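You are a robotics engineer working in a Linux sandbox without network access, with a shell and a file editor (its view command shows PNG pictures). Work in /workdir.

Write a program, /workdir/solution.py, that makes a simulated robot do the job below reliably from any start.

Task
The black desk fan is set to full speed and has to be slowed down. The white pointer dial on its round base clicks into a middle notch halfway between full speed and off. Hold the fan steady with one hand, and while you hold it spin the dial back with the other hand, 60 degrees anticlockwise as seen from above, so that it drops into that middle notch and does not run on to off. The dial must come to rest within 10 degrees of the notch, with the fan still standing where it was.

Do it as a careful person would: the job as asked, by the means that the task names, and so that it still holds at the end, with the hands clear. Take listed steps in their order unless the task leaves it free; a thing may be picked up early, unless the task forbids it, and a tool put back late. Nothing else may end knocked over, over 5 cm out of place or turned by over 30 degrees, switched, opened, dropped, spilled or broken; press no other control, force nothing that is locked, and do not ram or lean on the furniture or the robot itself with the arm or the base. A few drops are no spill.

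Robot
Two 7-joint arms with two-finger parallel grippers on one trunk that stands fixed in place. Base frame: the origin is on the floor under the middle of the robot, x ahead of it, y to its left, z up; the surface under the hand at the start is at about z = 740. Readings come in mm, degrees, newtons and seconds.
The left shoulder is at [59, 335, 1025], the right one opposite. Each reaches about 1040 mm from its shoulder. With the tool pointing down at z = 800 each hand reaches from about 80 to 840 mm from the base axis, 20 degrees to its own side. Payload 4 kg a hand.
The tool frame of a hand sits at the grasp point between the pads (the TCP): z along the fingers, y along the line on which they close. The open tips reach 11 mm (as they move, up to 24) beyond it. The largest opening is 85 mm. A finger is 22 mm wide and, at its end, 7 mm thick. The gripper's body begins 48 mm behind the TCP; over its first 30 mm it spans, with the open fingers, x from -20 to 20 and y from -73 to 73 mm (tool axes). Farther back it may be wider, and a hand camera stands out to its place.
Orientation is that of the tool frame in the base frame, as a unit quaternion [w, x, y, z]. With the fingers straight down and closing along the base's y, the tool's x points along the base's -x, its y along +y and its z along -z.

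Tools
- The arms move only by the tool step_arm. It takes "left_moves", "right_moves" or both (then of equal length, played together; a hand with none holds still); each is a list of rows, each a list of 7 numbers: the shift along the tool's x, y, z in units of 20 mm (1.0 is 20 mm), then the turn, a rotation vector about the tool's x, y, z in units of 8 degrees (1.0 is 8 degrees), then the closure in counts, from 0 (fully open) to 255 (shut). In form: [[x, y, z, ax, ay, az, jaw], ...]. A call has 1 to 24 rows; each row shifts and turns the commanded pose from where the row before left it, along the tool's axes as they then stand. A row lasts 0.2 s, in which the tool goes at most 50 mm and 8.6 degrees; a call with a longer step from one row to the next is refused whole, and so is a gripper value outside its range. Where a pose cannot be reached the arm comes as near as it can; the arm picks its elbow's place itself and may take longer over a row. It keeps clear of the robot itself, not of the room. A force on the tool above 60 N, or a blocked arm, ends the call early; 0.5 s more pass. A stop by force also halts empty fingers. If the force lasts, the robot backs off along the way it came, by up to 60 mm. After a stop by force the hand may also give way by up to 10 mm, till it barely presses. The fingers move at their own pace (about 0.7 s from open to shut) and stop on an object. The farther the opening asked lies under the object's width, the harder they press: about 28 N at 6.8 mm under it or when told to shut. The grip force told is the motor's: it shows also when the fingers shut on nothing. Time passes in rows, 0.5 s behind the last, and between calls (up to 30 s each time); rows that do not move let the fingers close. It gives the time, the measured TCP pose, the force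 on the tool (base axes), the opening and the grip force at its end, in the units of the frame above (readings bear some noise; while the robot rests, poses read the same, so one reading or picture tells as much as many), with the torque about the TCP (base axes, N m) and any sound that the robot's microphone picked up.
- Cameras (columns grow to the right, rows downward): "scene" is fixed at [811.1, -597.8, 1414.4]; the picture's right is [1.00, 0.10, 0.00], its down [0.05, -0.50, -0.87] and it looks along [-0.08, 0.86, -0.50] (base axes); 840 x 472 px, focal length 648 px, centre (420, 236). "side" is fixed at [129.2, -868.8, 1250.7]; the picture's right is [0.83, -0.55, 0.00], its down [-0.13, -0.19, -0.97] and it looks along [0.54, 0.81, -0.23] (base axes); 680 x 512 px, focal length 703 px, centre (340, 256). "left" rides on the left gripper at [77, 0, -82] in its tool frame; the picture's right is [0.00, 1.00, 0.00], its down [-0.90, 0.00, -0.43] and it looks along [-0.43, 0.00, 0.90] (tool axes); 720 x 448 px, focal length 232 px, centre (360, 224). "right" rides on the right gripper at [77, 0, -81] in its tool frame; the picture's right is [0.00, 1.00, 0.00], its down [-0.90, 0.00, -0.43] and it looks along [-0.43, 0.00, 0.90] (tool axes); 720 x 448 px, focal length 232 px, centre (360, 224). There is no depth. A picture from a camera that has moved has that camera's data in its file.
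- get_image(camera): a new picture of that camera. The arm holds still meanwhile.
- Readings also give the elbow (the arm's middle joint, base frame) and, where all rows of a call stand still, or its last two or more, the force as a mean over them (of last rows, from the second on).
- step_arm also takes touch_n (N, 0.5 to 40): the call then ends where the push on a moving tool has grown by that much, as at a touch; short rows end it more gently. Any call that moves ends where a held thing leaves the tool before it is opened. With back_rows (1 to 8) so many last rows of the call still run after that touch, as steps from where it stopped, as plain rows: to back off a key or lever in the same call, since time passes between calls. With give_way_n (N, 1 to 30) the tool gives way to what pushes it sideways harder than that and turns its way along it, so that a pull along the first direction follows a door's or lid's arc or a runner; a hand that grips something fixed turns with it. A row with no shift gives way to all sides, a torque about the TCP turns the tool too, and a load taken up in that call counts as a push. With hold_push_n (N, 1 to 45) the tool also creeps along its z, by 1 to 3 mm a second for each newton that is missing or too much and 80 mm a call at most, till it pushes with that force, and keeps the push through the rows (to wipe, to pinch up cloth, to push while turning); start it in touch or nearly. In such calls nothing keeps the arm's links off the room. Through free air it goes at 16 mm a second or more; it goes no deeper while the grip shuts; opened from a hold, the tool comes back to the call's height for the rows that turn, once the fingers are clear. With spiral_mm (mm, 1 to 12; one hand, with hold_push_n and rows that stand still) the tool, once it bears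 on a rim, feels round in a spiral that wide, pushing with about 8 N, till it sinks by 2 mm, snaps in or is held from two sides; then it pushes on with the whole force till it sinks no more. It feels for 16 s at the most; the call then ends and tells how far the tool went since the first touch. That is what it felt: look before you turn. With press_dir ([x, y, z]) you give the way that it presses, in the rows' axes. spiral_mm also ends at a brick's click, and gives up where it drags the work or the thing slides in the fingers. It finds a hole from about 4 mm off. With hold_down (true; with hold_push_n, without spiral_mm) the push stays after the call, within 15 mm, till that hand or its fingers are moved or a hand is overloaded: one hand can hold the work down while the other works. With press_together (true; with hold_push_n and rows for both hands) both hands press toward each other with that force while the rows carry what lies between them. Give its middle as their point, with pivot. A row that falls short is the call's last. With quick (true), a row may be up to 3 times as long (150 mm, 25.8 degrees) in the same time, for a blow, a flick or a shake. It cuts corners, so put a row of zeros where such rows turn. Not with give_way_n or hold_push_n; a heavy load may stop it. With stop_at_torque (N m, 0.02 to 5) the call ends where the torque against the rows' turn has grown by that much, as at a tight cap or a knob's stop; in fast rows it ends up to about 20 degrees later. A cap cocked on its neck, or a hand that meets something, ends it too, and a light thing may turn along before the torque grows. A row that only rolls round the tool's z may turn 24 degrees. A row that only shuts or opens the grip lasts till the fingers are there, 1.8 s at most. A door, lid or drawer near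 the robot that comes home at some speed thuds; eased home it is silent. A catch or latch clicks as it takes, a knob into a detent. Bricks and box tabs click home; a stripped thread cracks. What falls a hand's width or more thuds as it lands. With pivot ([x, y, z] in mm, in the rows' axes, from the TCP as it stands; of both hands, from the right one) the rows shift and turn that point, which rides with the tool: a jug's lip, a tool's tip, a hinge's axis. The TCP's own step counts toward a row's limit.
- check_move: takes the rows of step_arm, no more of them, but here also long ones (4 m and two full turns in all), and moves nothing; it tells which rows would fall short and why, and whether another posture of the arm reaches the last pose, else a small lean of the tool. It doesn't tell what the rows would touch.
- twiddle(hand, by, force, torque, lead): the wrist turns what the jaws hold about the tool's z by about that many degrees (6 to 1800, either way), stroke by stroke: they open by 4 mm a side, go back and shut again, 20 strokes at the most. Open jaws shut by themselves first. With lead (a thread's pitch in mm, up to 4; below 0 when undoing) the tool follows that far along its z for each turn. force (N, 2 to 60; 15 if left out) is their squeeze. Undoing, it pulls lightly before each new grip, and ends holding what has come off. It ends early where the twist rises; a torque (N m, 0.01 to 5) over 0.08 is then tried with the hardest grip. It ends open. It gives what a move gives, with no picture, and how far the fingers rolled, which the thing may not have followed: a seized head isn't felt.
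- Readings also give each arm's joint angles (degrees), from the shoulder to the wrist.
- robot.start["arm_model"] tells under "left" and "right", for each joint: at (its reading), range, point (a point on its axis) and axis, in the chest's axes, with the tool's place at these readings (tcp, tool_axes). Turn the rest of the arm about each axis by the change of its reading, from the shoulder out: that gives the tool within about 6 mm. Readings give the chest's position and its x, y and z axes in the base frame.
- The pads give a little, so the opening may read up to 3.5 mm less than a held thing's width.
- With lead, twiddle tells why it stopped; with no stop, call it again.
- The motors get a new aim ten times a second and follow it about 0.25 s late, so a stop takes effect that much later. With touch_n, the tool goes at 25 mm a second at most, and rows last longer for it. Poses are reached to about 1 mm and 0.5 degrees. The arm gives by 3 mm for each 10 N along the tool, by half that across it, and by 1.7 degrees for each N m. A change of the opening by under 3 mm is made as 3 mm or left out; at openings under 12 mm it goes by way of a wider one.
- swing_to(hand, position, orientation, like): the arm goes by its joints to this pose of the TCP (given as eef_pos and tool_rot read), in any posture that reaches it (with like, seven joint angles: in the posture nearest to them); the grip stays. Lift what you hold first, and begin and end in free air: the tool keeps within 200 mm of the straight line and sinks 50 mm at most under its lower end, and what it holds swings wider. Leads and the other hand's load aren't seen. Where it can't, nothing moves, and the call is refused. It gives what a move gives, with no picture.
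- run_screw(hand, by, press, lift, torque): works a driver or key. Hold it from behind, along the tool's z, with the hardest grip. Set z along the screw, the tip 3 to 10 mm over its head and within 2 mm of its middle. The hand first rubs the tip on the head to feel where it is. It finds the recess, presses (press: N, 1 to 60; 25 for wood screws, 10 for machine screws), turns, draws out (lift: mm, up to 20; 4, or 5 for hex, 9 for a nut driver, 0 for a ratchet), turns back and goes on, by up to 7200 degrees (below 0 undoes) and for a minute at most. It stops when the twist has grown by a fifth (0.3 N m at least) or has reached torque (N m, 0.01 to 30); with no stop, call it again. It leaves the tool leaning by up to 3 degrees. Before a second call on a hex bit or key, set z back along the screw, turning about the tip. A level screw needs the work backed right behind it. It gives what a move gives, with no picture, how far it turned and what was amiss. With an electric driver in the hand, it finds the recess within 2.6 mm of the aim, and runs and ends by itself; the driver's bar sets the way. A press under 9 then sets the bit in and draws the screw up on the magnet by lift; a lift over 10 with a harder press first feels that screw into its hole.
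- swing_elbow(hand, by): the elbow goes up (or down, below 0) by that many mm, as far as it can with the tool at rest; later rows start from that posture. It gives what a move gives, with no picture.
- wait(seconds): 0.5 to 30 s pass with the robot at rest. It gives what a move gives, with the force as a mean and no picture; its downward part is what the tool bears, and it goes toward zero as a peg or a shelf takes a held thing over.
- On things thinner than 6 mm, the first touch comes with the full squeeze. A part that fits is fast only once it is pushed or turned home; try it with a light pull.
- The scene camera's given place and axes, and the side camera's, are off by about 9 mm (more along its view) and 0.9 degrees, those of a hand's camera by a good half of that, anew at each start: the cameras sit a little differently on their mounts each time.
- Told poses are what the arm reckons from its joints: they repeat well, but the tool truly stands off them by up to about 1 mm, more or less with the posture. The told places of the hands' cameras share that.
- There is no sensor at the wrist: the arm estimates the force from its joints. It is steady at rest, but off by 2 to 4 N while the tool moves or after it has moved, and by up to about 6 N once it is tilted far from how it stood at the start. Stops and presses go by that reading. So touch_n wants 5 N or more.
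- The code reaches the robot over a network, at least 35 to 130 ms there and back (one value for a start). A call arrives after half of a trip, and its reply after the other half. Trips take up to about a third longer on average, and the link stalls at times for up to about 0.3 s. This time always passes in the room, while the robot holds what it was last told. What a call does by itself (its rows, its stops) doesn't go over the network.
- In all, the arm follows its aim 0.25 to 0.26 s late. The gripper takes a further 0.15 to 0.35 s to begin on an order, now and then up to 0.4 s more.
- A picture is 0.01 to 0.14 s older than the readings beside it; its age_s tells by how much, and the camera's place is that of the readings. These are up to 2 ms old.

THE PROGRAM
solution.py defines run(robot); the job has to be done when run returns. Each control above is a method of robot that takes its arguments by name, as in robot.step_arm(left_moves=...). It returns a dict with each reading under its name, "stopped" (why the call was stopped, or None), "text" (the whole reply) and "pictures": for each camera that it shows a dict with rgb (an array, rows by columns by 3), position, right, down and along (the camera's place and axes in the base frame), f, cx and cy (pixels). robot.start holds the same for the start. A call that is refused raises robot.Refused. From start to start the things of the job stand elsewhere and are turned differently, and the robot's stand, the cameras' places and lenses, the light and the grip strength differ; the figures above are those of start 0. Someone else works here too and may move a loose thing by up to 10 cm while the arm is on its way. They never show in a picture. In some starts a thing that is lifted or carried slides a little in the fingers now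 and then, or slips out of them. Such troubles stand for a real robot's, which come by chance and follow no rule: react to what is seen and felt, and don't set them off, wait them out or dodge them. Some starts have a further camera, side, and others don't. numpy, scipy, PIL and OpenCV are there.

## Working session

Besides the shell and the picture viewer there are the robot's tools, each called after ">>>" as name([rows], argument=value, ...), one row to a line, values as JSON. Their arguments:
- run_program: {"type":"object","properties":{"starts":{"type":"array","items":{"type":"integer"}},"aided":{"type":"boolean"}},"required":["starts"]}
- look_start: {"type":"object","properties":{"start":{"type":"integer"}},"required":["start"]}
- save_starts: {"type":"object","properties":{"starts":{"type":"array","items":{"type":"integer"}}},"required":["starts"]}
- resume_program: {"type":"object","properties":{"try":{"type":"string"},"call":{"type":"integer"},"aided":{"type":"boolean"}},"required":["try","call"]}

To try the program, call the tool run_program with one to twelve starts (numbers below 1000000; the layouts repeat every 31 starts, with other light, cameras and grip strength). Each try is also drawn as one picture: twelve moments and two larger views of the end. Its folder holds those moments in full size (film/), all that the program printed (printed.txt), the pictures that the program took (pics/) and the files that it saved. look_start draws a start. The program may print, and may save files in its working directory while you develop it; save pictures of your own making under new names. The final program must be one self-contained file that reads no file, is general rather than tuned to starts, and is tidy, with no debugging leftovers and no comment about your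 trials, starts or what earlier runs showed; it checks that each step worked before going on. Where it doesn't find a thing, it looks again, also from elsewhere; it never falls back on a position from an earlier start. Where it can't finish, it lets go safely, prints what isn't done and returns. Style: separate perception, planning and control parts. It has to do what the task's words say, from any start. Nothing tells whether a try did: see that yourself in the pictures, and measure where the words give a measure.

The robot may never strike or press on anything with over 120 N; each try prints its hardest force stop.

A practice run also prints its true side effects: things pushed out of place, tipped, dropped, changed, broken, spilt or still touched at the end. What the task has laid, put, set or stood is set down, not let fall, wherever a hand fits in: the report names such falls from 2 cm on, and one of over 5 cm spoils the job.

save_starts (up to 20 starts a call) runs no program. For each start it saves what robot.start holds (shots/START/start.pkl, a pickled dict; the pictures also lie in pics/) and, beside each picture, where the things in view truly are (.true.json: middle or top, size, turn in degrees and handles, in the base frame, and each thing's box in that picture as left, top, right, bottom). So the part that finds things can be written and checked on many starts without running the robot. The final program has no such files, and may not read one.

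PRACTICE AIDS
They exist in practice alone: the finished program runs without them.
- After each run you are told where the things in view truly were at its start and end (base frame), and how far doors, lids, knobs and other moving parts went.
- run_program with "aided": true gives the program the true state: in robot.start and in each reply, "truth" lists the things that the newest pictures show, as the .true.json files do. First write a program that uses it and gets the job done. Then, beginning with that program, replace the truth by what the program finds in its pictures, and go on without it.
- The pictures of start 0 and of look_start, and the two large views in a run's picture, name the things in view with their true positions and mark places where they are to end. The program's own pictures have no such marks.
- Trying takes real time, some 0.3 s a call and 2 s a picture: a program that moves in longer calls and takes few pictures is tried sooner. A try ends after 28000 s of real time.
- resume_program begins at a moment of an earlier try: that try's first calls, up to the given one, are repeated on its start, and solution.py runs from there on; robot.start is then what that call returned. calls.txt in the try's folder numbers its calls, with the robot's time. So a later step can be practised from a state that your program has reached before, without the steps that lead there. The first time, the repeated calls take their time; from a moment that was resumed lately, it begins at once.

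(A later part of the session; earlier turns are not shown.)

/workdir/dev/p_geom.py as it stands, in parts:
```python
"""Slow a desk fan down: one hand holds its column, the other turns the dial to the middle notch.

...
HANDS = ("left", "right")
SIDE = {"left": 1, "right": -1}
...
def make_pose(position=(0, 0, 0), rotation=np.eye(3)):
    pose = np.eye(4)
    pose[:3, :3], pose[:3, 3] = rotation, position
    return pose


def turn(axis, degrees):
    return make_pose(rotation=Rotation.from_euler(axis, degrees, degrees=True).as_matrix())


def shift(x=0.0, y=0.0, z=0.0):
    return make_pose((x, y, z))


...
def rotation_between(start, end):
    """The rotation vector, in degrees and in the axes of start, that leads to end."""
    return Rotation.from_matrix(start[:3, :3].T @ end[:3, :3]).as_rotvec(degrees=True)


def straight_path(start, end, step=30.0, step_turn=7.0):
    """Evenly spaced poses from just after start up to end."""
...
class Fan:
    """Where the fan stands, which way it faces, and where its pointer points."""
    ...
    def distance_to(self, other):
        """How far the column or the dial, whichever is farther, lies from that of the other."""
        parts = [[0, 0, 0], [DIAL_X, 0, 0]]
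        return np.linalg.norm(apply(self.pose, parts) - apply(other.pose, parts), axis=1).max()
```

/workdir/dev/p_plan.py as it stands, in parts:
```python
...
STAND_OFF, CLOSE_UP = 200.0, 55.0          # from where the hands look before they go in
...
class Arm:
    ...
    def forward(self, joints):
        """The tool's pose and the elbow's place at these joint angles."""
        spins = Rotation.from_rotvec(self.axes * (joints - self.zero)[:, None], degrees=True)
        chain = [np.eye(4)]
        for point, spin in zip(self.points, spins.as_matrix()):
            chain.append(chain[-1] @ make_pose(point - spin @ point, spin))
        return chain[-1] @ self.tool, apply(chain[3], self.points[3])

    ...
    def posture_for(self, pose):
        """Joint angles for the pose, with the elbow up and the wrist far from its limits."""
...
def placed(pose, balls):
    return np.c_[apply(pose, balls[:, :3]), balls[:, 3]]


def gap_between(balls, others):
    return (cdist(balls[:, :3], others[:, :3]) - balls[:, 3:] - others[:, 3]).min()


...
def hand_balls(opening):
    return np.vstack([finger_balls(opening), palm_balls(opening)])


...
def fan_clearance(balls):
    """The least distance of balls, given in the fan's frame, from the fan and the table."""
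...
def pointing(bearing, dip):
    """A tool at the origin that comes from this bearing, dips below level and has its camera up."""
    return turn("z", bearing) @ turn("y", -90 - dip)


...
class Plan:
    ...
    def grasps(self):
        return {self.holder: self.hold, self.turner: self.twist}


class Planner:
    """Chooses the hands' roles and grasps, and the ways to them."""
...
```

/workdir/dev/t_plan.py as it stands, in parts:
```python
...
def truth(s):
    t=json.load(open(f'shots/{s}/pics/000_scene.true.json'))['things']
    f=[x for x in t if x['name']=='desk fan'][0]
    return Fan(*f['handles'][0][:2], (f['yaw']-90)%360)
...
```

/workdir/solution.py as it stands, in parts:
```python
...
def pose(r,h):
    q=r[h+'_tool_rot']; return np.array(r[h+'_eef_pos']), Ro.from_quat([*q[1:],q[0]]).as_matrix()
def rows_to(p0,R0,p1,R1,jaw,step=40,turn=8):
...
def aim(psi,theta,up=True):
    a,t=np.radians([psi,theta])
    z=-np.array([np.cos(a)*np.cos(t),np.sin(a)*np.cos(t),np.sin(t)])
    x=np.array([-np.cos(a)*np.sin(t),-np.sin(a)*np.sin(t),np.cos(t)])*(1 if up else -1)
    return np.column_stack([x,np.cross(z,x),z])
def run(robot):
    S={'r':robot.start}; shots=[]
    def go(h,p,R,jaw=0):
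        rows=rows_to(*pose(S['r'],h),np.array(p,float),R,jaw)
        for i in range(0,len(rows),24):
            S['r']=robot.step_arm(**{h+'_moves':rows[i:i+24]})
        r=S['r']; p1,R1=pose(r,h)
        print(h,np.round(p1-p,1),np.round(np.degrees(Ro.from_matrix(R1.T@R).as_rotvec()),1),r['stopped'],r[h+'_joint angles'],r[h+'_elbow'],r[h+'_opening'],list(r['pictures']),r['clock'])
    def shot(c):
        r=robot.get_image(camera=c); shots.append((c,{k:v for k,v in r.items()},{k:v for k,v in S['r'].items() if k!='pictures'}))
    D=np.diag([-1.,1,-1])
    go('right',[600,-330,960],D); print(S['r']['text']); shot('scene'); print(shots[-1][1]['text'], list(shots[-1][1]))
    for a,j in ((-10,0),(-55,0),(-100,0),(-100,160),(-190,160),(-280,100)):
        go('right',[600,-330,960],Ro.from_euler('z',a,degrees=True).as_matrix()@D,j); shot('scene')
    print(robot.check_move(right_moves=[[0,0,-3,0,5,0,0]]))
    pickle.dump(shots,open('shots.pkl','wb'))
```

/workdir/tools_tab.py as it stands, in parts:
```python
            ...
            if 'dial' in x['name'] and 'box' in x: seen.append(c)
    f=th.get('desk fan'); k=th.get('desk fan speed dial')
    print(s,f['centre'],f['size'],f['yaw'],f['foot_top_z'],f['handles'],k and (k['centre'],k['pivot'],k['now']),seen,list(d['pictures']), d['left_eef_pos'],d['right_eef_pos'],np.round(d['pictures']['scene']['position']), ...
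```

```bash
cd /workdir; cat >> dev/p_plan.py <<'E'

    def swing_clearance(self, hand, start, end, fan, other):
        """How near a swing between two postures comes to the fan, the table or the other arm."""
        arm, balls, nearest = self.arms[hand], hand_balls(85.0), np.inf
        for joints in np.linspace(start, end, 16)[1:-1]:
            pose, elbow = arm.forward(joints)
            body = np.vstack([placed(pose, balls), arm.balls(pose, elbow)])
            nearest = min(nearest, fan_clearance(placed(np.linalg.inv(fan.pose), body)),
                          gap_between(body[::3], other[::3]))
        return nearest
E
cat > dev/x_aided.py <<'E'
import pickle
def pose_of(r,hand):
    w,*v=r[hand+'_tool_rot']; return make_pose(r[hand+'_eef_pos'],Rotation.from_quat([*v,w]).as_matrix())
def counts(opening): return float(np.clip((85.2-opening)/0.335,0,255))
class Rig:
    def __init__(s,robot):
        s.robot=robot; s.state=dict(robot.start); s.opening={h:85.2 for h in HANDS}; s.shots=[]; s.truth={}; s.note(robot.start)
    def note(s,r):
        for t in r.get('truth',[]): s.truth[t['name']]=t
    def pose(s,h): return pose_of(s.state,h)
    def rows(s,h,path):
        rows=[];last=s.pose(h)
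        for p in path:
            rows.append([*map(float,last[:3,:3].T@(p[:3,3]-last[:3,3])/20),*map(float,rotation_between(last,p)/8),counts(s.opening[h])]); last=p
        return rows
    def follow(s,paths,tag='',**kw):
        n=max(map(len,paths.values())); rows={h:s.rows(h,p+p[-1:]*(n-len(p))) for h,p in paths.items()}
        for i in range(0,n,24):
            r=s.robot.step_arm(**{h+'_moves':rows[h][i:i+24] for h in rows},**kw); s.state.update(r); s.note(r)
            if r['stopped']: break
        for h,p in paths.items(): s.log(h,p[-1],tag,r)
        return r
    def log(s,h,p,tag,r):
        q=s.pose(h); f=s.truth.get('desk fan'); k=s.truth.get('desk fan speed dial')
        extra=[l for l in r['text'].split('\n') if not l.startswith(('left_','right_','chest','clock','left joints','right joints'))]
        print(f"{r['clock']:.1f} {tag} {h} err",np.round(q[:3,3]-p[:3,3],1),np.round(rotation_between(p,q),1),'F',r[h+'_contact_force'],'M',r[h+'_moment'],'op',r[h+'_opening'],r[h+'_finger_force'],'q',np.round(r[h+'_joint angles']).astype(int),r['stopped'],extra,'|',f and (f['handles'][0],f['yaw'],f['tilt']),k and k['now'])
    def go(s,h,p,tag='',step=30,**kw): return s.follow({h:straight_path(s.pose(h),p,step)},tag,**kw)
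    def grip(s,h,o,n=1):
        s.opening[h]=o; return s.follow({h:[s.pose(h)]*n},'grip')
    def swing(s,h,p,q):
        x,y,z,w=Rotation.from_matrix(p[:3,:3]).as_quat()
        r=s.robot.swing_to(hand=h,position=list(map(float,p[:3,3])),orientation=list(map(float,[w,x,y,z])),like=list(map(float,q))); s.state.update(r); s.note(r); s.log(h,p,'swing',r); print('   like',np.round(q))
    def look(s,tag,*cams):
        for c in cams:
            r=s.robot.get_image(camera=c); s.note(r)
            s.shots.append(dict(tag=tag,cam=c,pic=r['pictures'][c],truth=dict(s.truth),tool=s.pose(c) if c in HANDS else None,opening=s.state.get(c+'_opening'),tools={h:s.pose(h) for h in HANDS},openings={h:s.state[h+'_opening'] for h in HANDS}))
        f=s.truth['desk fan']; k=s.truth['desk fan speed dial']; a=np.radians(f['yaw']-90)
        c=(np.array(f['handles'][0][:2])+np.array(k['pivot'][:2])-65*np.array([np.cos(a),np.sin(a)]))/2
        return Fan(*c,f['yaw']-90,pointer=180-k['now'])
def survey_pose(h): return shift(390,SIDE[h]*330,1110)@pointing(180,55)@turn('z',180)
def run(robot):
    rig=Rig(robot)
    try: job(rig)
    finally: pickle.dump(rig.shots,open('shots.pkl','wb'))
def job(rig):
    P=Planner(rig.robot.start)
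    rig.follow({h:straight_path(rig.pose(h),survey_pose(h)) for h in HANDS},'survey')
    fan=rig.look('survey',*rig.robot.start['pictures'])
    plan=P.plan(fan); print(fan,plan)
    for h,g in plan.grasps.items():
        p=fan.pose@g.pose(back=STAND_OFF); q=P.arms[h].posture_for(p); o=HANDS[1-HANDS.index(h)]
        other=np.vstack([placed(rig.pose(o),hand_balls(85)),P.arms[o].balls(rig.pose(o),rig.state[o+'_elbow'])])
        print('swing clearance',P.swing_clearance(h,rig.state[h+'_joint angles'],q,fan,other))
        rig.swing(h,p,q)
    fan2=rig.look('entry','left','right')
    if fan2.distance_to(fan)>5: print('MOVED',fan2); return
    def come_in(h,g):
        rig.opening[h]=g.opening
        rig.follow({h:[fan.pose@g.pose(back=b) for b in np.linspace(STAND_OFF,CLOSE_UP,14)]},'close'); f=rig.look('close',h)
        if f.distance_to(fan)>5: print('MOVED',f); return False
        rig.go(h,fan.pose@g.pose(),'in',step=10); rig.look('in',h); return True
    H,T=plan.holder,plan.turner
    if not come_in(H,plan.hold): return
    rig.grip(H,0); fan=rig.look('held',H,T)
    if not come_in(T,plan.twist): return
    for a in (20,plan.twist.sweep-20,20):
        if fan.pointer>110: break
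        rig.grip(T,0); rig.look('pinched',T)
        n=int(a/4)
        for part in np.array_split(np.arange(1,n+1),max(n//2,1)): rig.follow({T:[fan.pose@plan.twist.pose(a*i/n) for i in part]},'sweep')
        rig.grip(T,plan.twist.opening); fan=rig.look('swept',T)
        rig.follow({T:[fan.pose@plan.twist.pose(x) for x in np.linspace(a,0,n+1)]},'back'); fan=rig.look('back',T)
    rig.follow({T:[fan.pose@plan.twist.pose(back=b) for b in np.linspace(0,STAND_OFF,20)]},'out')
    rig.grip(H,plan.hold.opening)
    rig.follow({H:[fan.pose@plan.hold.pose(back=b) for b in np.linspace(0,STAND_OFF,20)]},'out')
    rig.look('end','left','right')
E
cat dev/p_geom.py dev/p_plan.py dev/x_aided.py > solution.py
```

```text
(no output)
```

>>> run_program(starts=[0], aided=true)

```text
start 0: the program ran to its end; ended at 76 s after 44 calls; force stops 0; side effects: none; picture: runs/005_start0/film.png
truly, at the start (base frame, mm): desk fan middle [838.0, 64.0, 939.0], turned -121.0 degrees; desk fan speed dial middle [778.0, 100.0, 787.0], turned to 120.0 degrees (shut 0.0, open 120.0); dusty fan vane middle [453.0, -380.0, 742.0], turned -92.0 degrees; rust-spotted fan vane middle [589.0, -380.0, 742.0], turned -89.0 degrees; desk fan vanes middle [802.0, 86.0, 1005.0], turned to 48788.1 degrees (shut 0.0, open 180.0); plain brown fan vane middle [710.0, -380.0, 742.0], turned -90.0 degrees
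truly, at the end (base frame, mm): desk fan middle [837.0, 66.0, 939.0], turned -121.0 degrees; desk fan speed dial middle [777.0, 102.0, 787.0], turned to 59.9 degrees (shut 0.0, open 120.0); desk fan cord middle [901.0, -113.0, 778.0]; desk fan plug middle [987.0, -180.0, 930.0], turned -90.0 degrees; desk fan vanes middle [801.0, 87.0, 1005.0], turned to 334590.8 degrees (shut 0.0, open 180.0); plain brown fan vane middle [710.0, -380.0, 742.0], turned -90.0 degrees; rust-spotted fan vane middle [589.0, -380.0, 742.0], turned -89.0 degrees; dusty fan vane middle [453.0, -380.0, 742.0], turned -92.0 degrees
truly, parts that move: desk fan speed dial turns from 0 (shut) to 120 (open) degrees: 120 at the start, 58.4 to 120 on the way, 59.9 at the end; desk fan vanes turns from 0 (shut) to 180 (open) degrees: 48788.1 at the start, 48788.1 to 334591 on the way, 334591 at the end
] | ([834.0, 67.0, 877.0], -121.0, 0) 100.1
50.3 grip left err [0.1 0.  0. ] [0. 0. 0.] F [1.3, -1.3, -1.3] M [-0.2, 0.1, 0.25] op 54.0 0.2 q [-14  72 -20  82  79 -45 -22] None [] | ([834.0, 67.0, 877.0], -121.0, 0) 100.1
52.4 back left err [ 1.4 -1.7 -1.4] [ 0.   0.2 -0.2] F [-1.5, -0.7, -0.7] M [-0.24, 0.07, 0.51] op 54.0 0.0 q [-10  80 -11  54 107 -66 -51] None [] | ([834.0, 67.0, 877.0], -121.0, 0) 100.1
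54.5 grip left err [-1.3 -0.3  0.5] [-0.1  0.1 -0.1] F [-3.5, -0.2, -0.2] M [-0.3, 0.02, 0.33] op 30.8 27.1 q [-10  80 -11  54 107 -66 -51] None [] | ([834.0, 67.0, 877.0], -121.0, 0) 98.1
55.6 sweep left err [ 0.6 -2.  -0.8] [0.1 0.1 0. ] F [1.7, -4.7, -2.7] M [-0.6, -0.13, 0.11] op 30.8 28.3 q [-12  76 -16  67 100 -55 -41] None [] | ([834.0, 67.0, 877.0], -121.0, 0) 90.2
56.6 sweep left err [ 0.7 -1.9 -1. ] [0.3 0.2 0.1] F [5.2, -6.2, -4.1] M [-0.31, -0.21, -0.12] op 30.8 28.0 q [-14  74 -20  77  87 -47 -29] None [] | ([834.0, 67.0, 878.0], -121.0, 0) 82.1
57.6 sweep left err [ 0.3 -0.4 -0.7] [-0.3 -0.2  0.1] F [7.6, -8.1, -7.0] M [-0.33, -0.24, -0.03] op 30.8 28.1 q [-15  72 -24  85  72 -41 -14] None [] | ([833.0, 68.0, 877.0], -121.0, 0) 74.5
58.6 sweep left err [ 0.2  0.4 -0.4] [ 0.2 -0.2 -0. ] F [10.1, -7.8, -8.4] M [-0.21, -0.23, -0.12] op 30.8 28.0 q [-12  71 -24  93  50 -43   1] None [] | ([833.0, 68.0, 877.0], -121.0, 0) 66.1
59.7 sweep left err [-0.1  0.8 -1. ] [ 0.1  0.1 -0.1] F [8.4, -7.2, -7.4] M [-0.22, -0.11, 0.02] op 30.8 27.8 q [ -8  69 -22  98  32 -49  10] None ['heard: click'] | ([833.0, 69.0, 878.0], -121.0, 0) 58.4
61.3 grip left err [0.1 0.1 0.3] [-0.1 -0.2  0. ] F [2.6, -0.9, -2.4] M [-0.29, -0.02, 0.11] op 54.4 0.1 q [ -8  69 -22  98  32 -49  10] None [] | ([833.0, 69.0, 877.0], -121.0, 0) 59.8
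64.3 back left err [-1.1  3.5  4.1] [0.  0.  0.2] F [0.2, -2.6, -1.9] M [-0.34, 0.11, 0.37] op 54.4 0.1 q [-13  79 -16  55 112 -64 -52] None [] | ([833.0, 69.0, 877.0], -121.0, 0) 59.8
69.0 out left err [-1.1  0.6 -0.2] [0.2 0.1 0.1] F [0.9, -1.3, -1.7] M [-0.42, 0.14, 0.14] op 54.4 0.0 q [-29  74 -12  57 120 -79 -51] None [] | ([833.0, 68.0, 877.0], -121.0, 0) 59.9
71.3 grip right err [-0.1 -0.1 -0.2] [-0.2  0.   0. ] F [-0.2, 1.2, -3.2] M [0.66, -0.48, -0.06] op 59.5 0.1 q [  6  94  -8  29  84 -67 -54] None [] | ([833.0, 68.0, 877.0], -121.0, 0) 59.9
75.9 out right err [ 1.4 -1.7 -0.7] [ 0.2 -0.  -0.1] F [0.3, 2.3, -3.6] M [0.85, -0.48, -0.05] op 59.5 0.1 q [-11  80  -4  57  88 -82 -43] None [] | ([833.0, 68.0, 877.0], -121.0, 0) 59.9
```

```bash
cd /workdir; cat runs/005_start0/printed.txt | cut -c1-330 | head -32
```

```text
4.8 survey left err [ 0.2 -0.4  0.5] [-0.   0.2  0.4] F [1.7, -2.1, -2.2] M [0.07, 0.0, 0.21] op 85.2 0.1 q [  7 -22   4 121   4  46 176] None [] | ([834.0, 67.0, 877.0], -121.0, 0) 120.0
4.8 survey right err [-0.3 -0.5 -0.6] [0.  0.1 0.1] F [0.2, 0.6, -1.4] M [0.22, 0.2, -0.03] op 85.2 0.0 q [  8 -22   5 122   4  46 175] None [] | ([834.0, 67.0, 877.0], -121.0, 0) 120.0
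Fan(x=np.float64(833.8579372728186), y=np.float64(66.76126256542324), facing=-211.0, z=740.0, pointer=60.0) Plan(holder='right', turner='left', hold=Grasp(point=(0, 0, 90), depth=12.0, opening=60.0, bearing=np.float64(104.0), dip=0, roll=np.float64(0.0), sweep=0.0, swerve=0), twist=Grasp(point=(65.0, 0, np.float64(52.91324626409
swing clearance 92.23575125682191
18.6 swing right err [-0.1 -0.4  0.3] [ 0.   0.1 -0.2] F [-0.8, 1.4, -2.3] M [0.87, -0.62, -0.09] op 85.2 0.0 q [-12  80  -6  57  90 -81 -43] None [] | ([834.0, 67.0, 877.0], -121.0, 0) 120.0
   like [-12.  80.  -7.  57.  90. -81. -43.]
swing clearance 72.75846345988163
31.3 swing left err [ 0.4  0.  -0.1] [-0.1 -0.1 -0. ] F [-0.4, -2.7, -2.2] M [-0.28, 0.08, 0.58] op 85.2 0.0 q [-26  74  -4  57 113 -83 -50] None [] | ([834.0, 67.0, 877.0], -121.0, 0) 120.0
   like [-27.  74.  -7.  57. 115. -82. -50.]
35.0 close right err [ 0.3  1.1 -1. ] [-0.  -0.1  0.2] F [-0.9, 1.2, -2.9] M [0.62, -0.68, -0.22] op 60.4 0.1 q [  1  90  -8  39  85 -71 -49] None [] | ([834.0, 67.0, 877.0], -121.0, 0) 120.0
36.9 in right err [-0.3 -0.2  0.7] [ 0.1 -0.1  0.1] F [-0.6, 1.1, -3.0] M [0.6, -0.61, -0.06] op 60.4 0.0 q [  6  94  -8  29  84 -67 -55] None [] | ([834.0, 67.0, 877.0], -121.0, 0) 120.0
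39.0 grip right err [ 1.  -0.4  0.1] [-0.5  0.1 -0.1] F [1.3, 1.0, -3.5] M [0.83, -0.77, -0.4] op 33.1 28.1 q [  6  94  -8  29  84 -67 -54] None [] | ([834.0, 67.0, 877.0], -121.0, 0) 120.0
42.7 close left err [ 0.2 -0.6  0.3] [-0.1 -0.1 -0. ] F [-0.5, -0.4, -2.2] M [-0.46, 0.23, 0.38] op 54.4 0.0 q [-14  78  -8  56 108 -70 -49] None [] | ([834.0, 67.0, 877.0], -121.0, 0) 120.0
44.7 in left err [0.2 1.  0.1] [ 0.   0.2 -0.2] F [0.4, -1.8, -1.3] M [-0.34, 0.15, 0.22] op 54.4 0.0 q [-10  79  -9  54 106 -67 -50] None [] | ([834.0, 67.0, 877.0], -121.0, 0) 120.0
46.3 grip left err [-0.6 -0.5  0.6] [0.  0.  0.2] F [-1.5, -1.0, -1.1] M [-0.31, 0.16, 0.28] op 31.6 28.0 q [-10  79  -9  54 106 -67 -50] None [] | ([834.0, 67.0, 877.0], -121.0, 0) 119.8
47.6 sweep left err [-0.7  0.9  0.3] [-0.1 -0.1  0.3] F [-4.5, -0.9, -0.6] M [-0.26, -0.05, 0.28] op 31.6 27.7 q [-12  74 -14  72  93 -53 -36] None [] | ([834.0, 67.0, 877.0], -121.0, 0) 108.3
48.6 sweep left err [-0.9  0.6  0.3] [-0.1 -0.1  0.1] F [-4.8, 0.5, -0.2] M [-0.15, -0.1, 0.14] op 31.6 28.1 q [-14  72 -20  82  79 -45 -23] None [] | ([834.0, 67.0, 877.0], -121.0, 0) 100.1
50.3 grip left err [0.1 0.  0. ] [0. 0. 0.] F [1.3, -1.3, -1.3] M [-0.2, 0.1, 0.25] op 54.0 0.2 q [-14  72 -20  82  79 -45 -22] None [] | ([834.0, 67.0, 877.0], -121.0, 0) 100.1
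52.4 back left err [ 1.4 -1.7 -1.4] [ 0.   0.2 -0.2] F [-1.5, -0.7, -0.7] M [-0.24, 0.07, 0.51] op 54.0 0.0 q [-10  80 -11  54 107 -66 -51] None [] | ([834.0, 67.0, 877.0], -121.0, 0) 100.1
54.5 grip left err [-1.3 -0.3  0.5] [-0.1  0.1 -0.1] F [-3.5, -0.2, -0.2] M [-0.3, 0.02, 0.33] op 30.8 27.1 q [-10  80 -11  54 107 -66 -51] None [] | ([834.0, 67.0, 877.0], -121.0, 0) 98.1
55.6 sweep left err [ 0.6 -2.  -0.8] [0.1 0.1 0. ] F [1.7, -4.7, -2.7] M [-0.6, -0.13, 0.11] op 30.8 28.3 q [-12  76 -16  67 100 -55 -41] None [] | ([834.0, 67.0, 877.0], -121.0, 0) 90.2
56.6 sweep left err [ 0.7 -1.9 -1. ] [0.3 0.2 0.1] F [5.2, -6.2, -4.1] M [-0.31, -0.21, -0.12] op 30.8 28.0 q [-14  74 -20  77  87 -47 -29] None [] | ([834.0, 67.0, 878.0], -121.0, 0) 82.1
57.6 sweep left err [ 0.3 -0.4 -0.7] [-0.3 -0.2  0.1] F [7.6, -8.1, -7.0] M [-0.33, -0.24, -0.03] op 30.8 28.1 q [-15  72 -24  85  72 -41 -14] None [] | ([833.0, 68.0, 877.0], -121.0, 0) 74.5
58.6 sweep left err [ 0.2  0.4 -0.4] [ 0.2 -0.2 -0. ] F [10.1, -7.8, -8.4] M [-0.21, -0.23, -0.12] op 30.8 28.0 q [-12  71 -24  93  50 -43   1] None [] | ([833.0, 68.0, 877.0], -121.0, 0) 66.1
59.7 sweep left err [-0.1  0.8 -1. ] [ 0.1  0.1 -0.1] F [8.4, -7.2, -7.4] M [-0.22, -0.11, 0.02] op 30.8 27.8 q [ -8  69 -22  98  32 -49  10] None ['heard: click'] | ([833.0, 69.0, 878.0], -121.0, 0) 58.4
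61.3 grip left err [0.1 0.1 0.3] [-0.1 -0.2  0. ] F [2.6, -0.9, -2.4] M [-0.29, -0.02, 0.11] op 54.4 0.1 q [ -8  69 -22  98  32 -49  10] None [] | ([833.0, 69.0, 877.0], -121.0, 0) 59.8
64.3 back left err [-1.1  3.5  4.1] [0.  0.  0.2] F [0.2, -2.6, -1.9] M [-0.34, 0.11, 0.37] op 54.4 0.1 q [-13  79 -16  55 112 -64 -52] None [] | ([833.0, 69.0, 877.0], -121.0, 0) 59.8
69.0 out left err [-1.1  0.6 -0.2] [0.2 0.1 0.1] F [0.9, -1.3, -1.7] M [-0.42, 0.14, 0.14] op 54.4 0.0 q [-29  74 -12  57 120 -79 -51] None [] | ([833.0, 68.0, 877.0], -121.0, 0) 59.9
71.3 grip right err [-0.1 -0.1 -0.2] [-0.2  0.   0. ] F [-0.2, 1.2, -3.2] M [0.66, -0.48, -0.06] op 59.5 0.1 q [  6  94  -8  29  84 -67 -54] None [] | ([833.0, 68.0, 877.0], -121.0, 0) 59.9
75.9 out right err [ 1.4 -1.7 -0.7] [ 0.2 -0.  -0.1] F [0.3, 2.3, -3.6] M [0.85, -0.48, -0.05] op 59.5 0.1 q [-11  80  -4  57  88 -82 -43] None [] | ([833.0, 68.0, 877.0], -121.0, 0) 59.9
```

View /workdir/runs/005_start0/film.png

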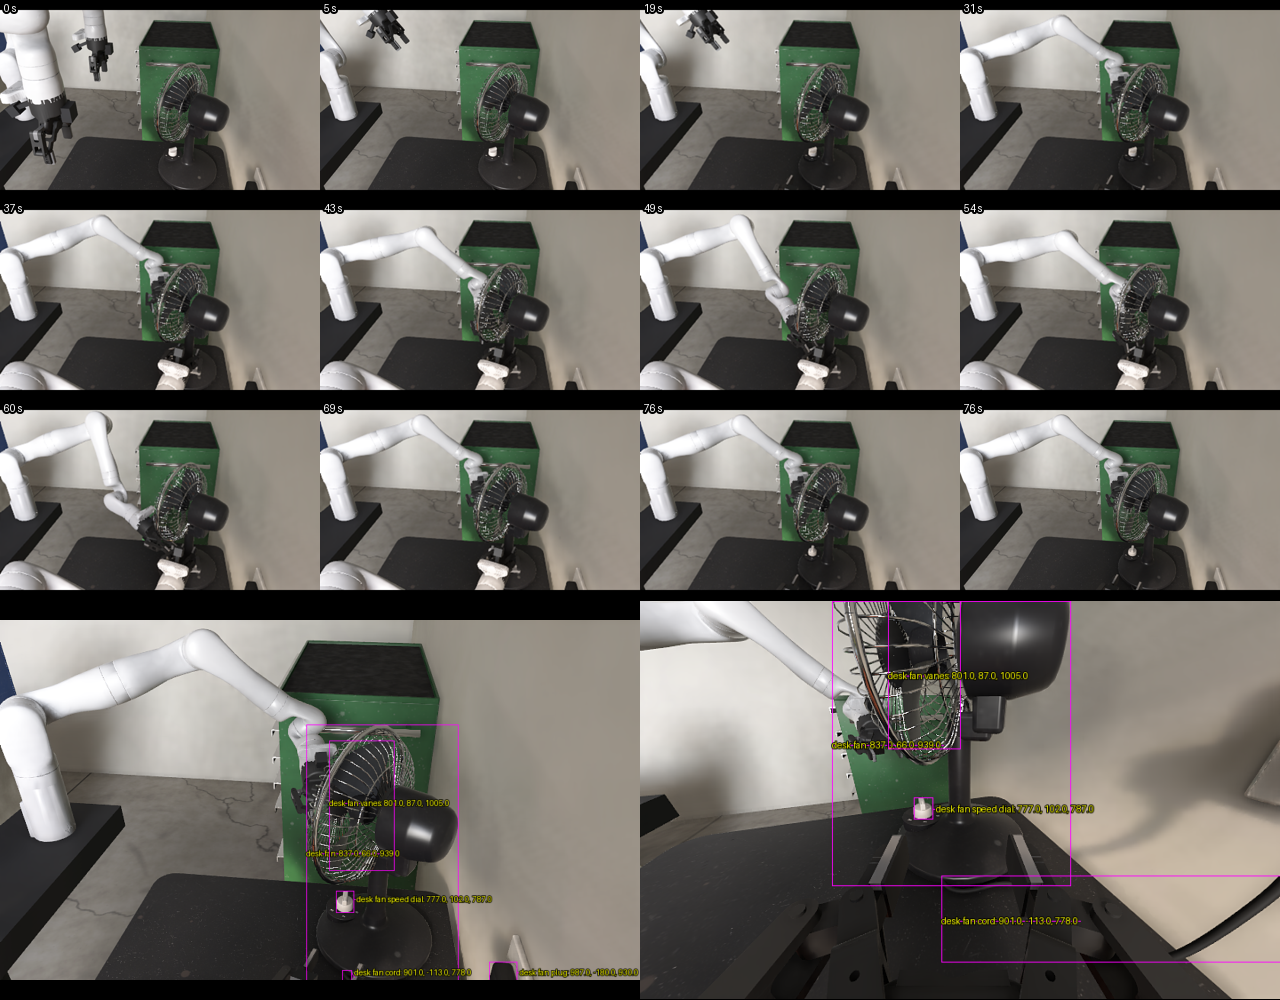

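```bash
cd /workdir; cat > dev/sheet.py <<'E'
import pickle,sys,numpy as np
from PIL import Image,ImageDraw
sh=pickle.load(open(sys.argv[1]+'/shots.pkl','rb'))
sel=[s for s in sh if s['cam'] in('left','right')]
if len(sys.argv)>2: sel=[sel[int(i)] for i in sys.argv[2].split(',')]
sel=sel[:12]
S=Image.new('RGB',(720*3,448*((len(sel)+2)//3)))
for i,s in enumerate(sel):
    im=Image.fromarray(s['pic']['rgb']); ImageDraw.Draw(im).text((5,5),s['tag']+' '+s['cam'],fill=(255,0,0)); S.paste(im,(720*(i%3),448*(i//3)))
S.save('view/a.png')
E
python3 dev/sheet.py runs/005_start0 0,1,2,3,4,5,6,8,9,10,11,14
```

```text
(no output)
```

View /workdir/view/a.png

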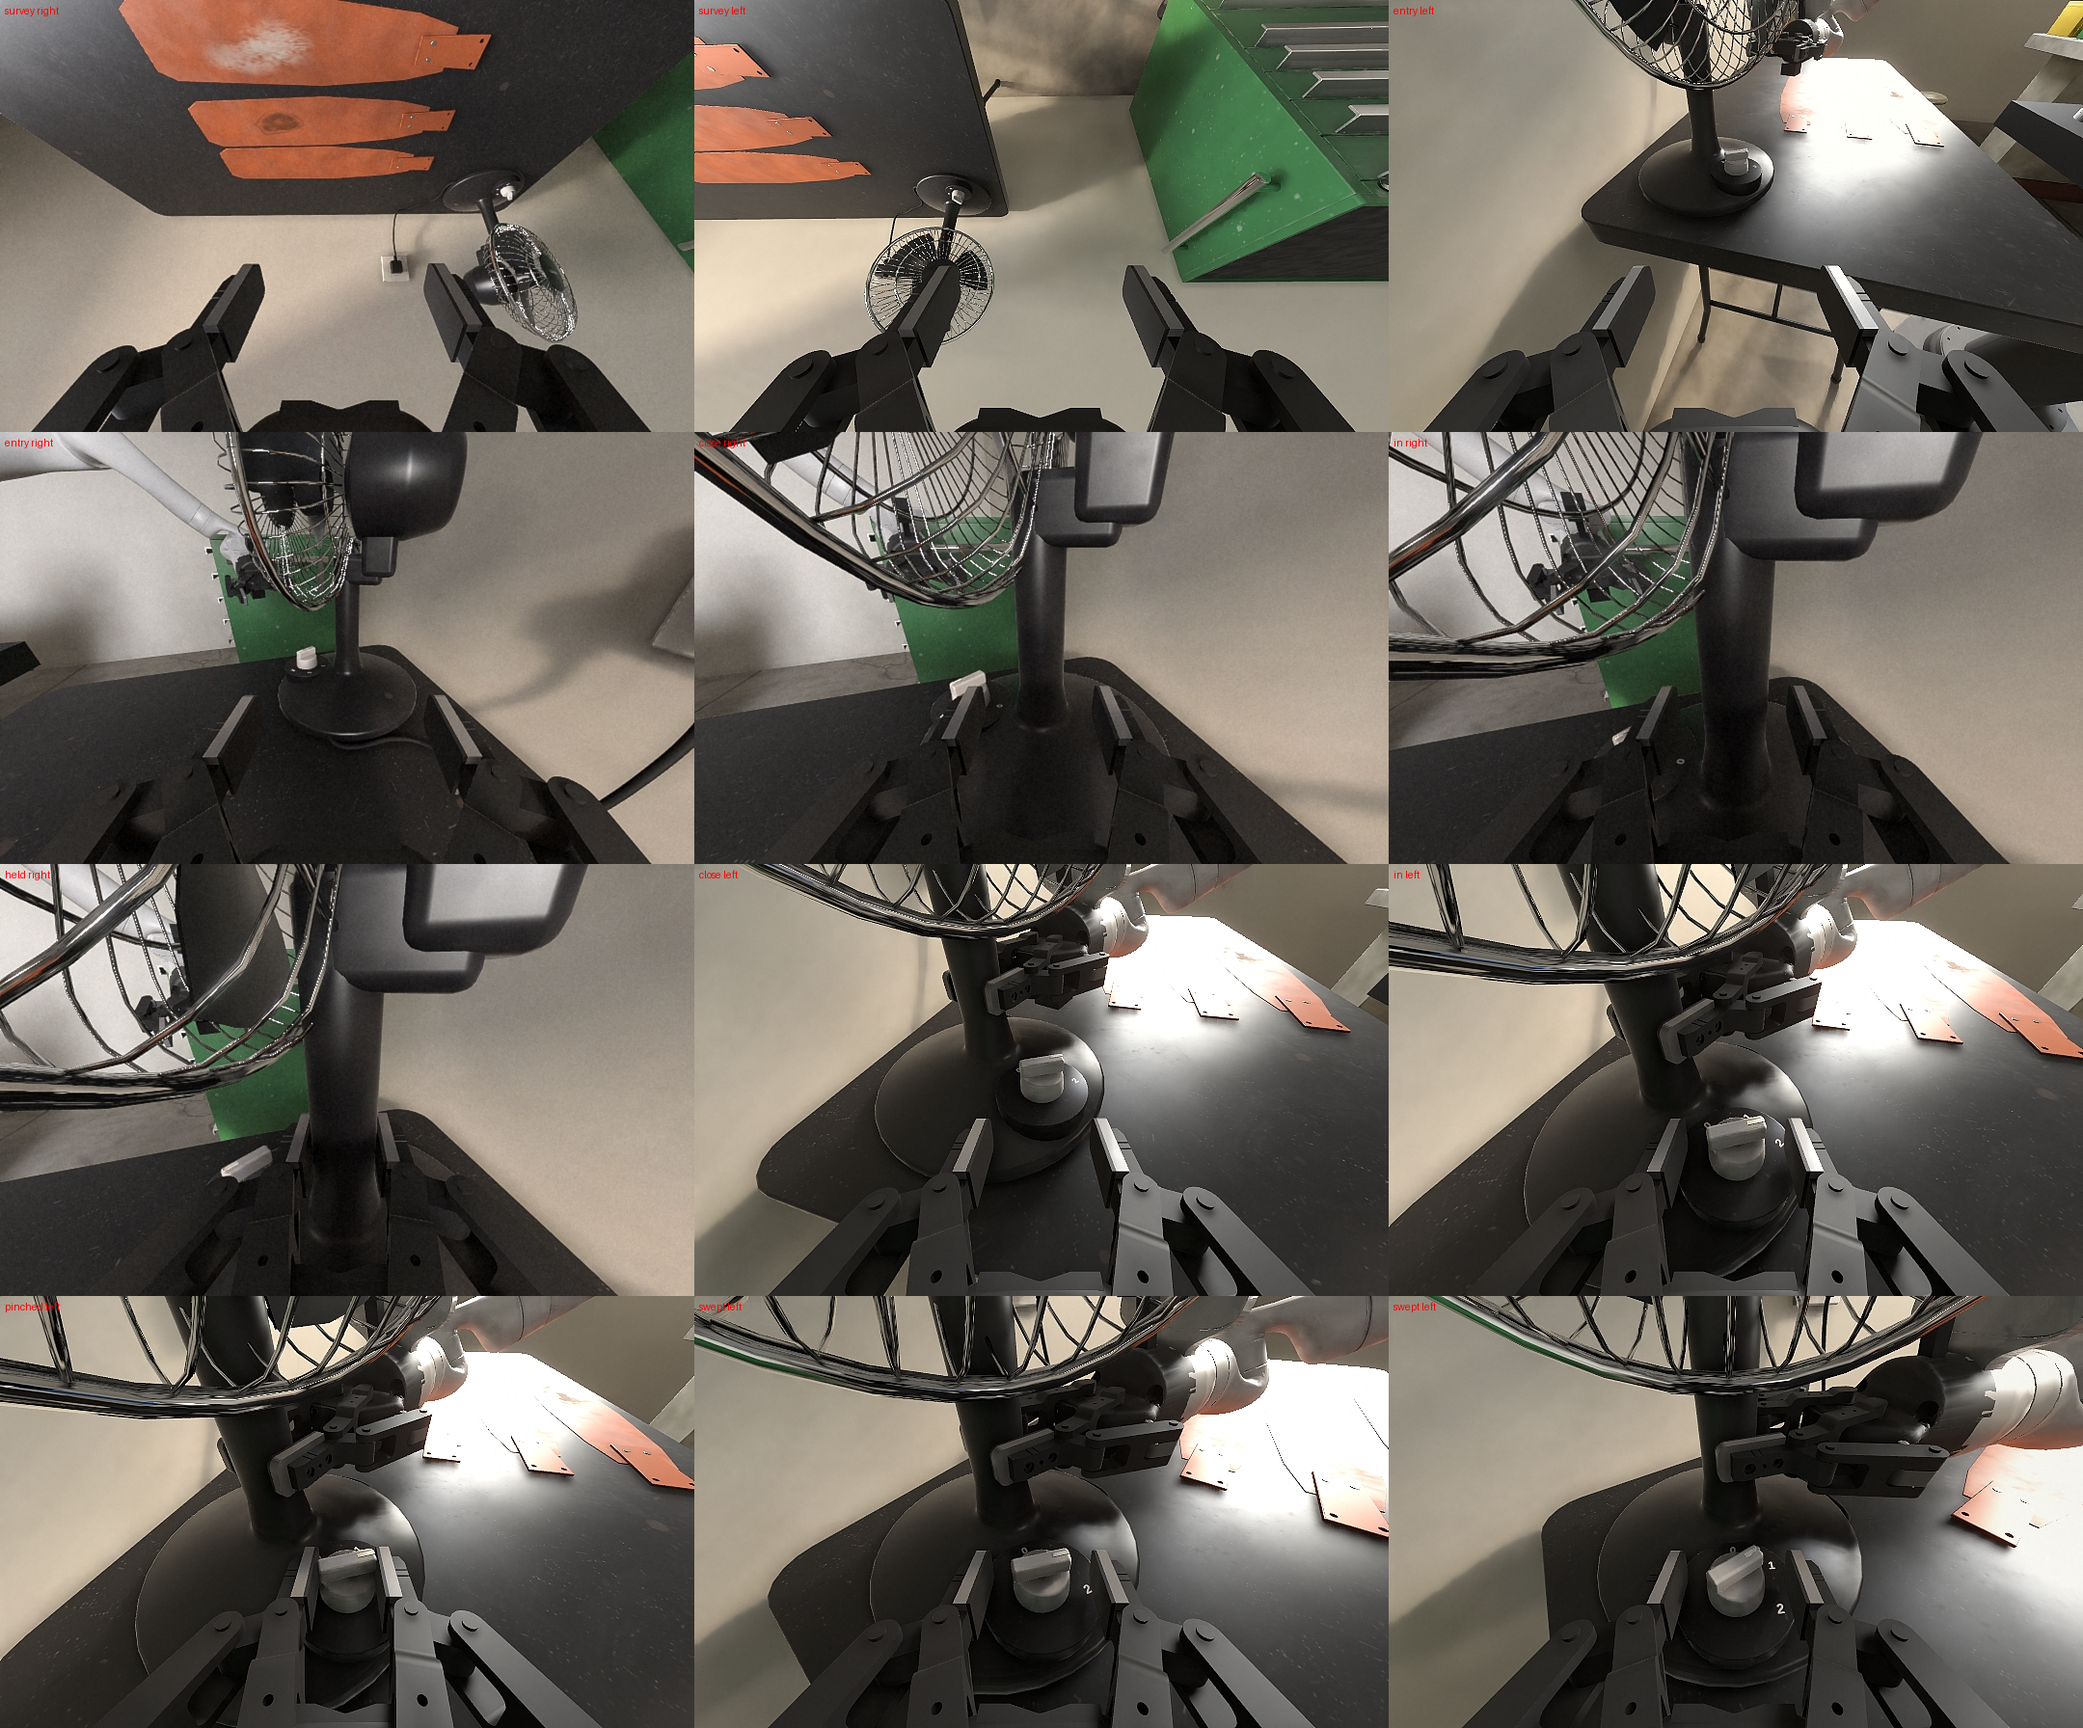

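```bash
cd /workdir; python3 - <<'E'
s=open('dev/x_aided.py').read()
s=s.replace("s.shots=[]; s.truth={};","s.shots=[]; s.truth={}; s.aim={h:pose_of(robot.start,h) for h in HANDS};")
s=s.replace("rows=[];last=s.pose(h)","rows=[];last=s.aim[h]")
s=s.replace("for h,p in paths.items(): s.log(h,p[-1],tag,r)","for h,p in paths.items(): s.log(h,p[-1],tag,r); s.aim[h]=s.pose(h) if r['stopped'] else p[-1]")
s=s.replace("straight_path(s.pose(h),p,step)","straight_path(s.aim[h],p,step)").replace("[s.pose(h)]*n","[s.aim[h]]*n")
s=s.replace("s.log(h,p,'swing',r); print('   like',np.round(q))","s.log(h,p,'swing',r); s.aim[h]=p")
s=s.replace("shift(390,SIDE[h]*330,1110)@pointing(180,55)@turn('z',180)","shift(420,SIDE[h]*330,1110)@pointing(180,42)@turn('z',195)")
s=s[:s.index('def job')]+'''def job(rig):
    P=Planner(rig.robot.start)
    rig.follow({h:straight_path(rig.pose(h),survey_pose(h)) for h in HANDS},'survey')
    fan=rig.look('survey',*rig.robot.start['pictures'])
    def come_in(h,g):
        rig.opening[h]=g.opening
        rig.follow({h:[fan.pose@g.pose(back=b) for b in np.linspace(STAND_OFF,CLOSE_UP,14)]},'close'); f=rig.look('close',*HANDS)
        if f.distance_to(fan)>5:
            print('MOVED',f); rig.follow({h:[fan.pose@g.pose(back=b) for b in np.linspace(CLOSE_UP,STAND_OFF,14)]},'out'); return False
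        rig.go(h,fan.pose@g.pose(),'in',step=10); return True
    for attempt in range(3):
        if attempt: fan=rig.look('entry',*HANDS)
        plan=P.plan(fan); h,w=plan.hold,plan.twist; print('PLAN',plan.holder,h.bearing,h.dip,h.point[2],h.roll,h.swerve,'|',w.bearing,w.sweep,w.dip,w.swerve)
        for h,g in plan.grasps.items():
            p=fan.pose@g.pose(back=STAND_OFF); q=P.arms[h].posture_for(p); o=HANDS[1-HANDS.index(h)]
            other=np.vstack([placed(rig.pose(o),hand_balls(85)),P.arms[o].balls(rig.pose(o),rig.state[o+'_elbow'])])
            print('swing clearance',P.swing_clearance(h,rig.state[h+'_joint angles'],q,fan,other))
            rig.swing(h,p,q)
        fan2=rig.look('entry',*HANDS)
        if fan2.distance_to(fan)>5: print('MOVED',fan2); continue
        H,T=plan.holder,plan.turner
        if come_in(H,plan.hold): break
    rig.grip(H,0); fan=rig.look('held',T)
    if not come_in(T,plan.twist): return
    rig.look('in',T)
    for k in range(3):
        a=min(120-fan.pointer,plan.twist.sweep)
        if a<4: break
        rig.grip(T,0)
        n=int(a/3)+1
        rig.follow({T:[fan.pose@plan.twist.pose(a*i/n) for i in range(1,n+1)]},'sweep')
        rig.grip(T,plan.twist.opening); fan=rig.look('swept',T)
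        rig.follow({T:[fan.pose@plan.twist.pose(x) for x in np.linspace(a,0,n+1)]},'back'); fan=rig.look('back',T)
    rig.follow({T:[fan.pose@plan.twist.pose(back=b) for b in np.linspace(0,STAND_OFF,20)]},'out')
    rig.grip(H,plan.hold.opening)
    rig.follow({H:[fan.pose@plan.hold.pose(back=b) for b in np.linspace(0,STAND_OFF,20)]},'out')
    rig.look('end','left','right')
'''
open('dev/x_aided.py','w').write(s)
E
cat dev/p_geom.py dev/p_plan.py dev/x_aided.py > solution.py
```

```text
(no output)
```

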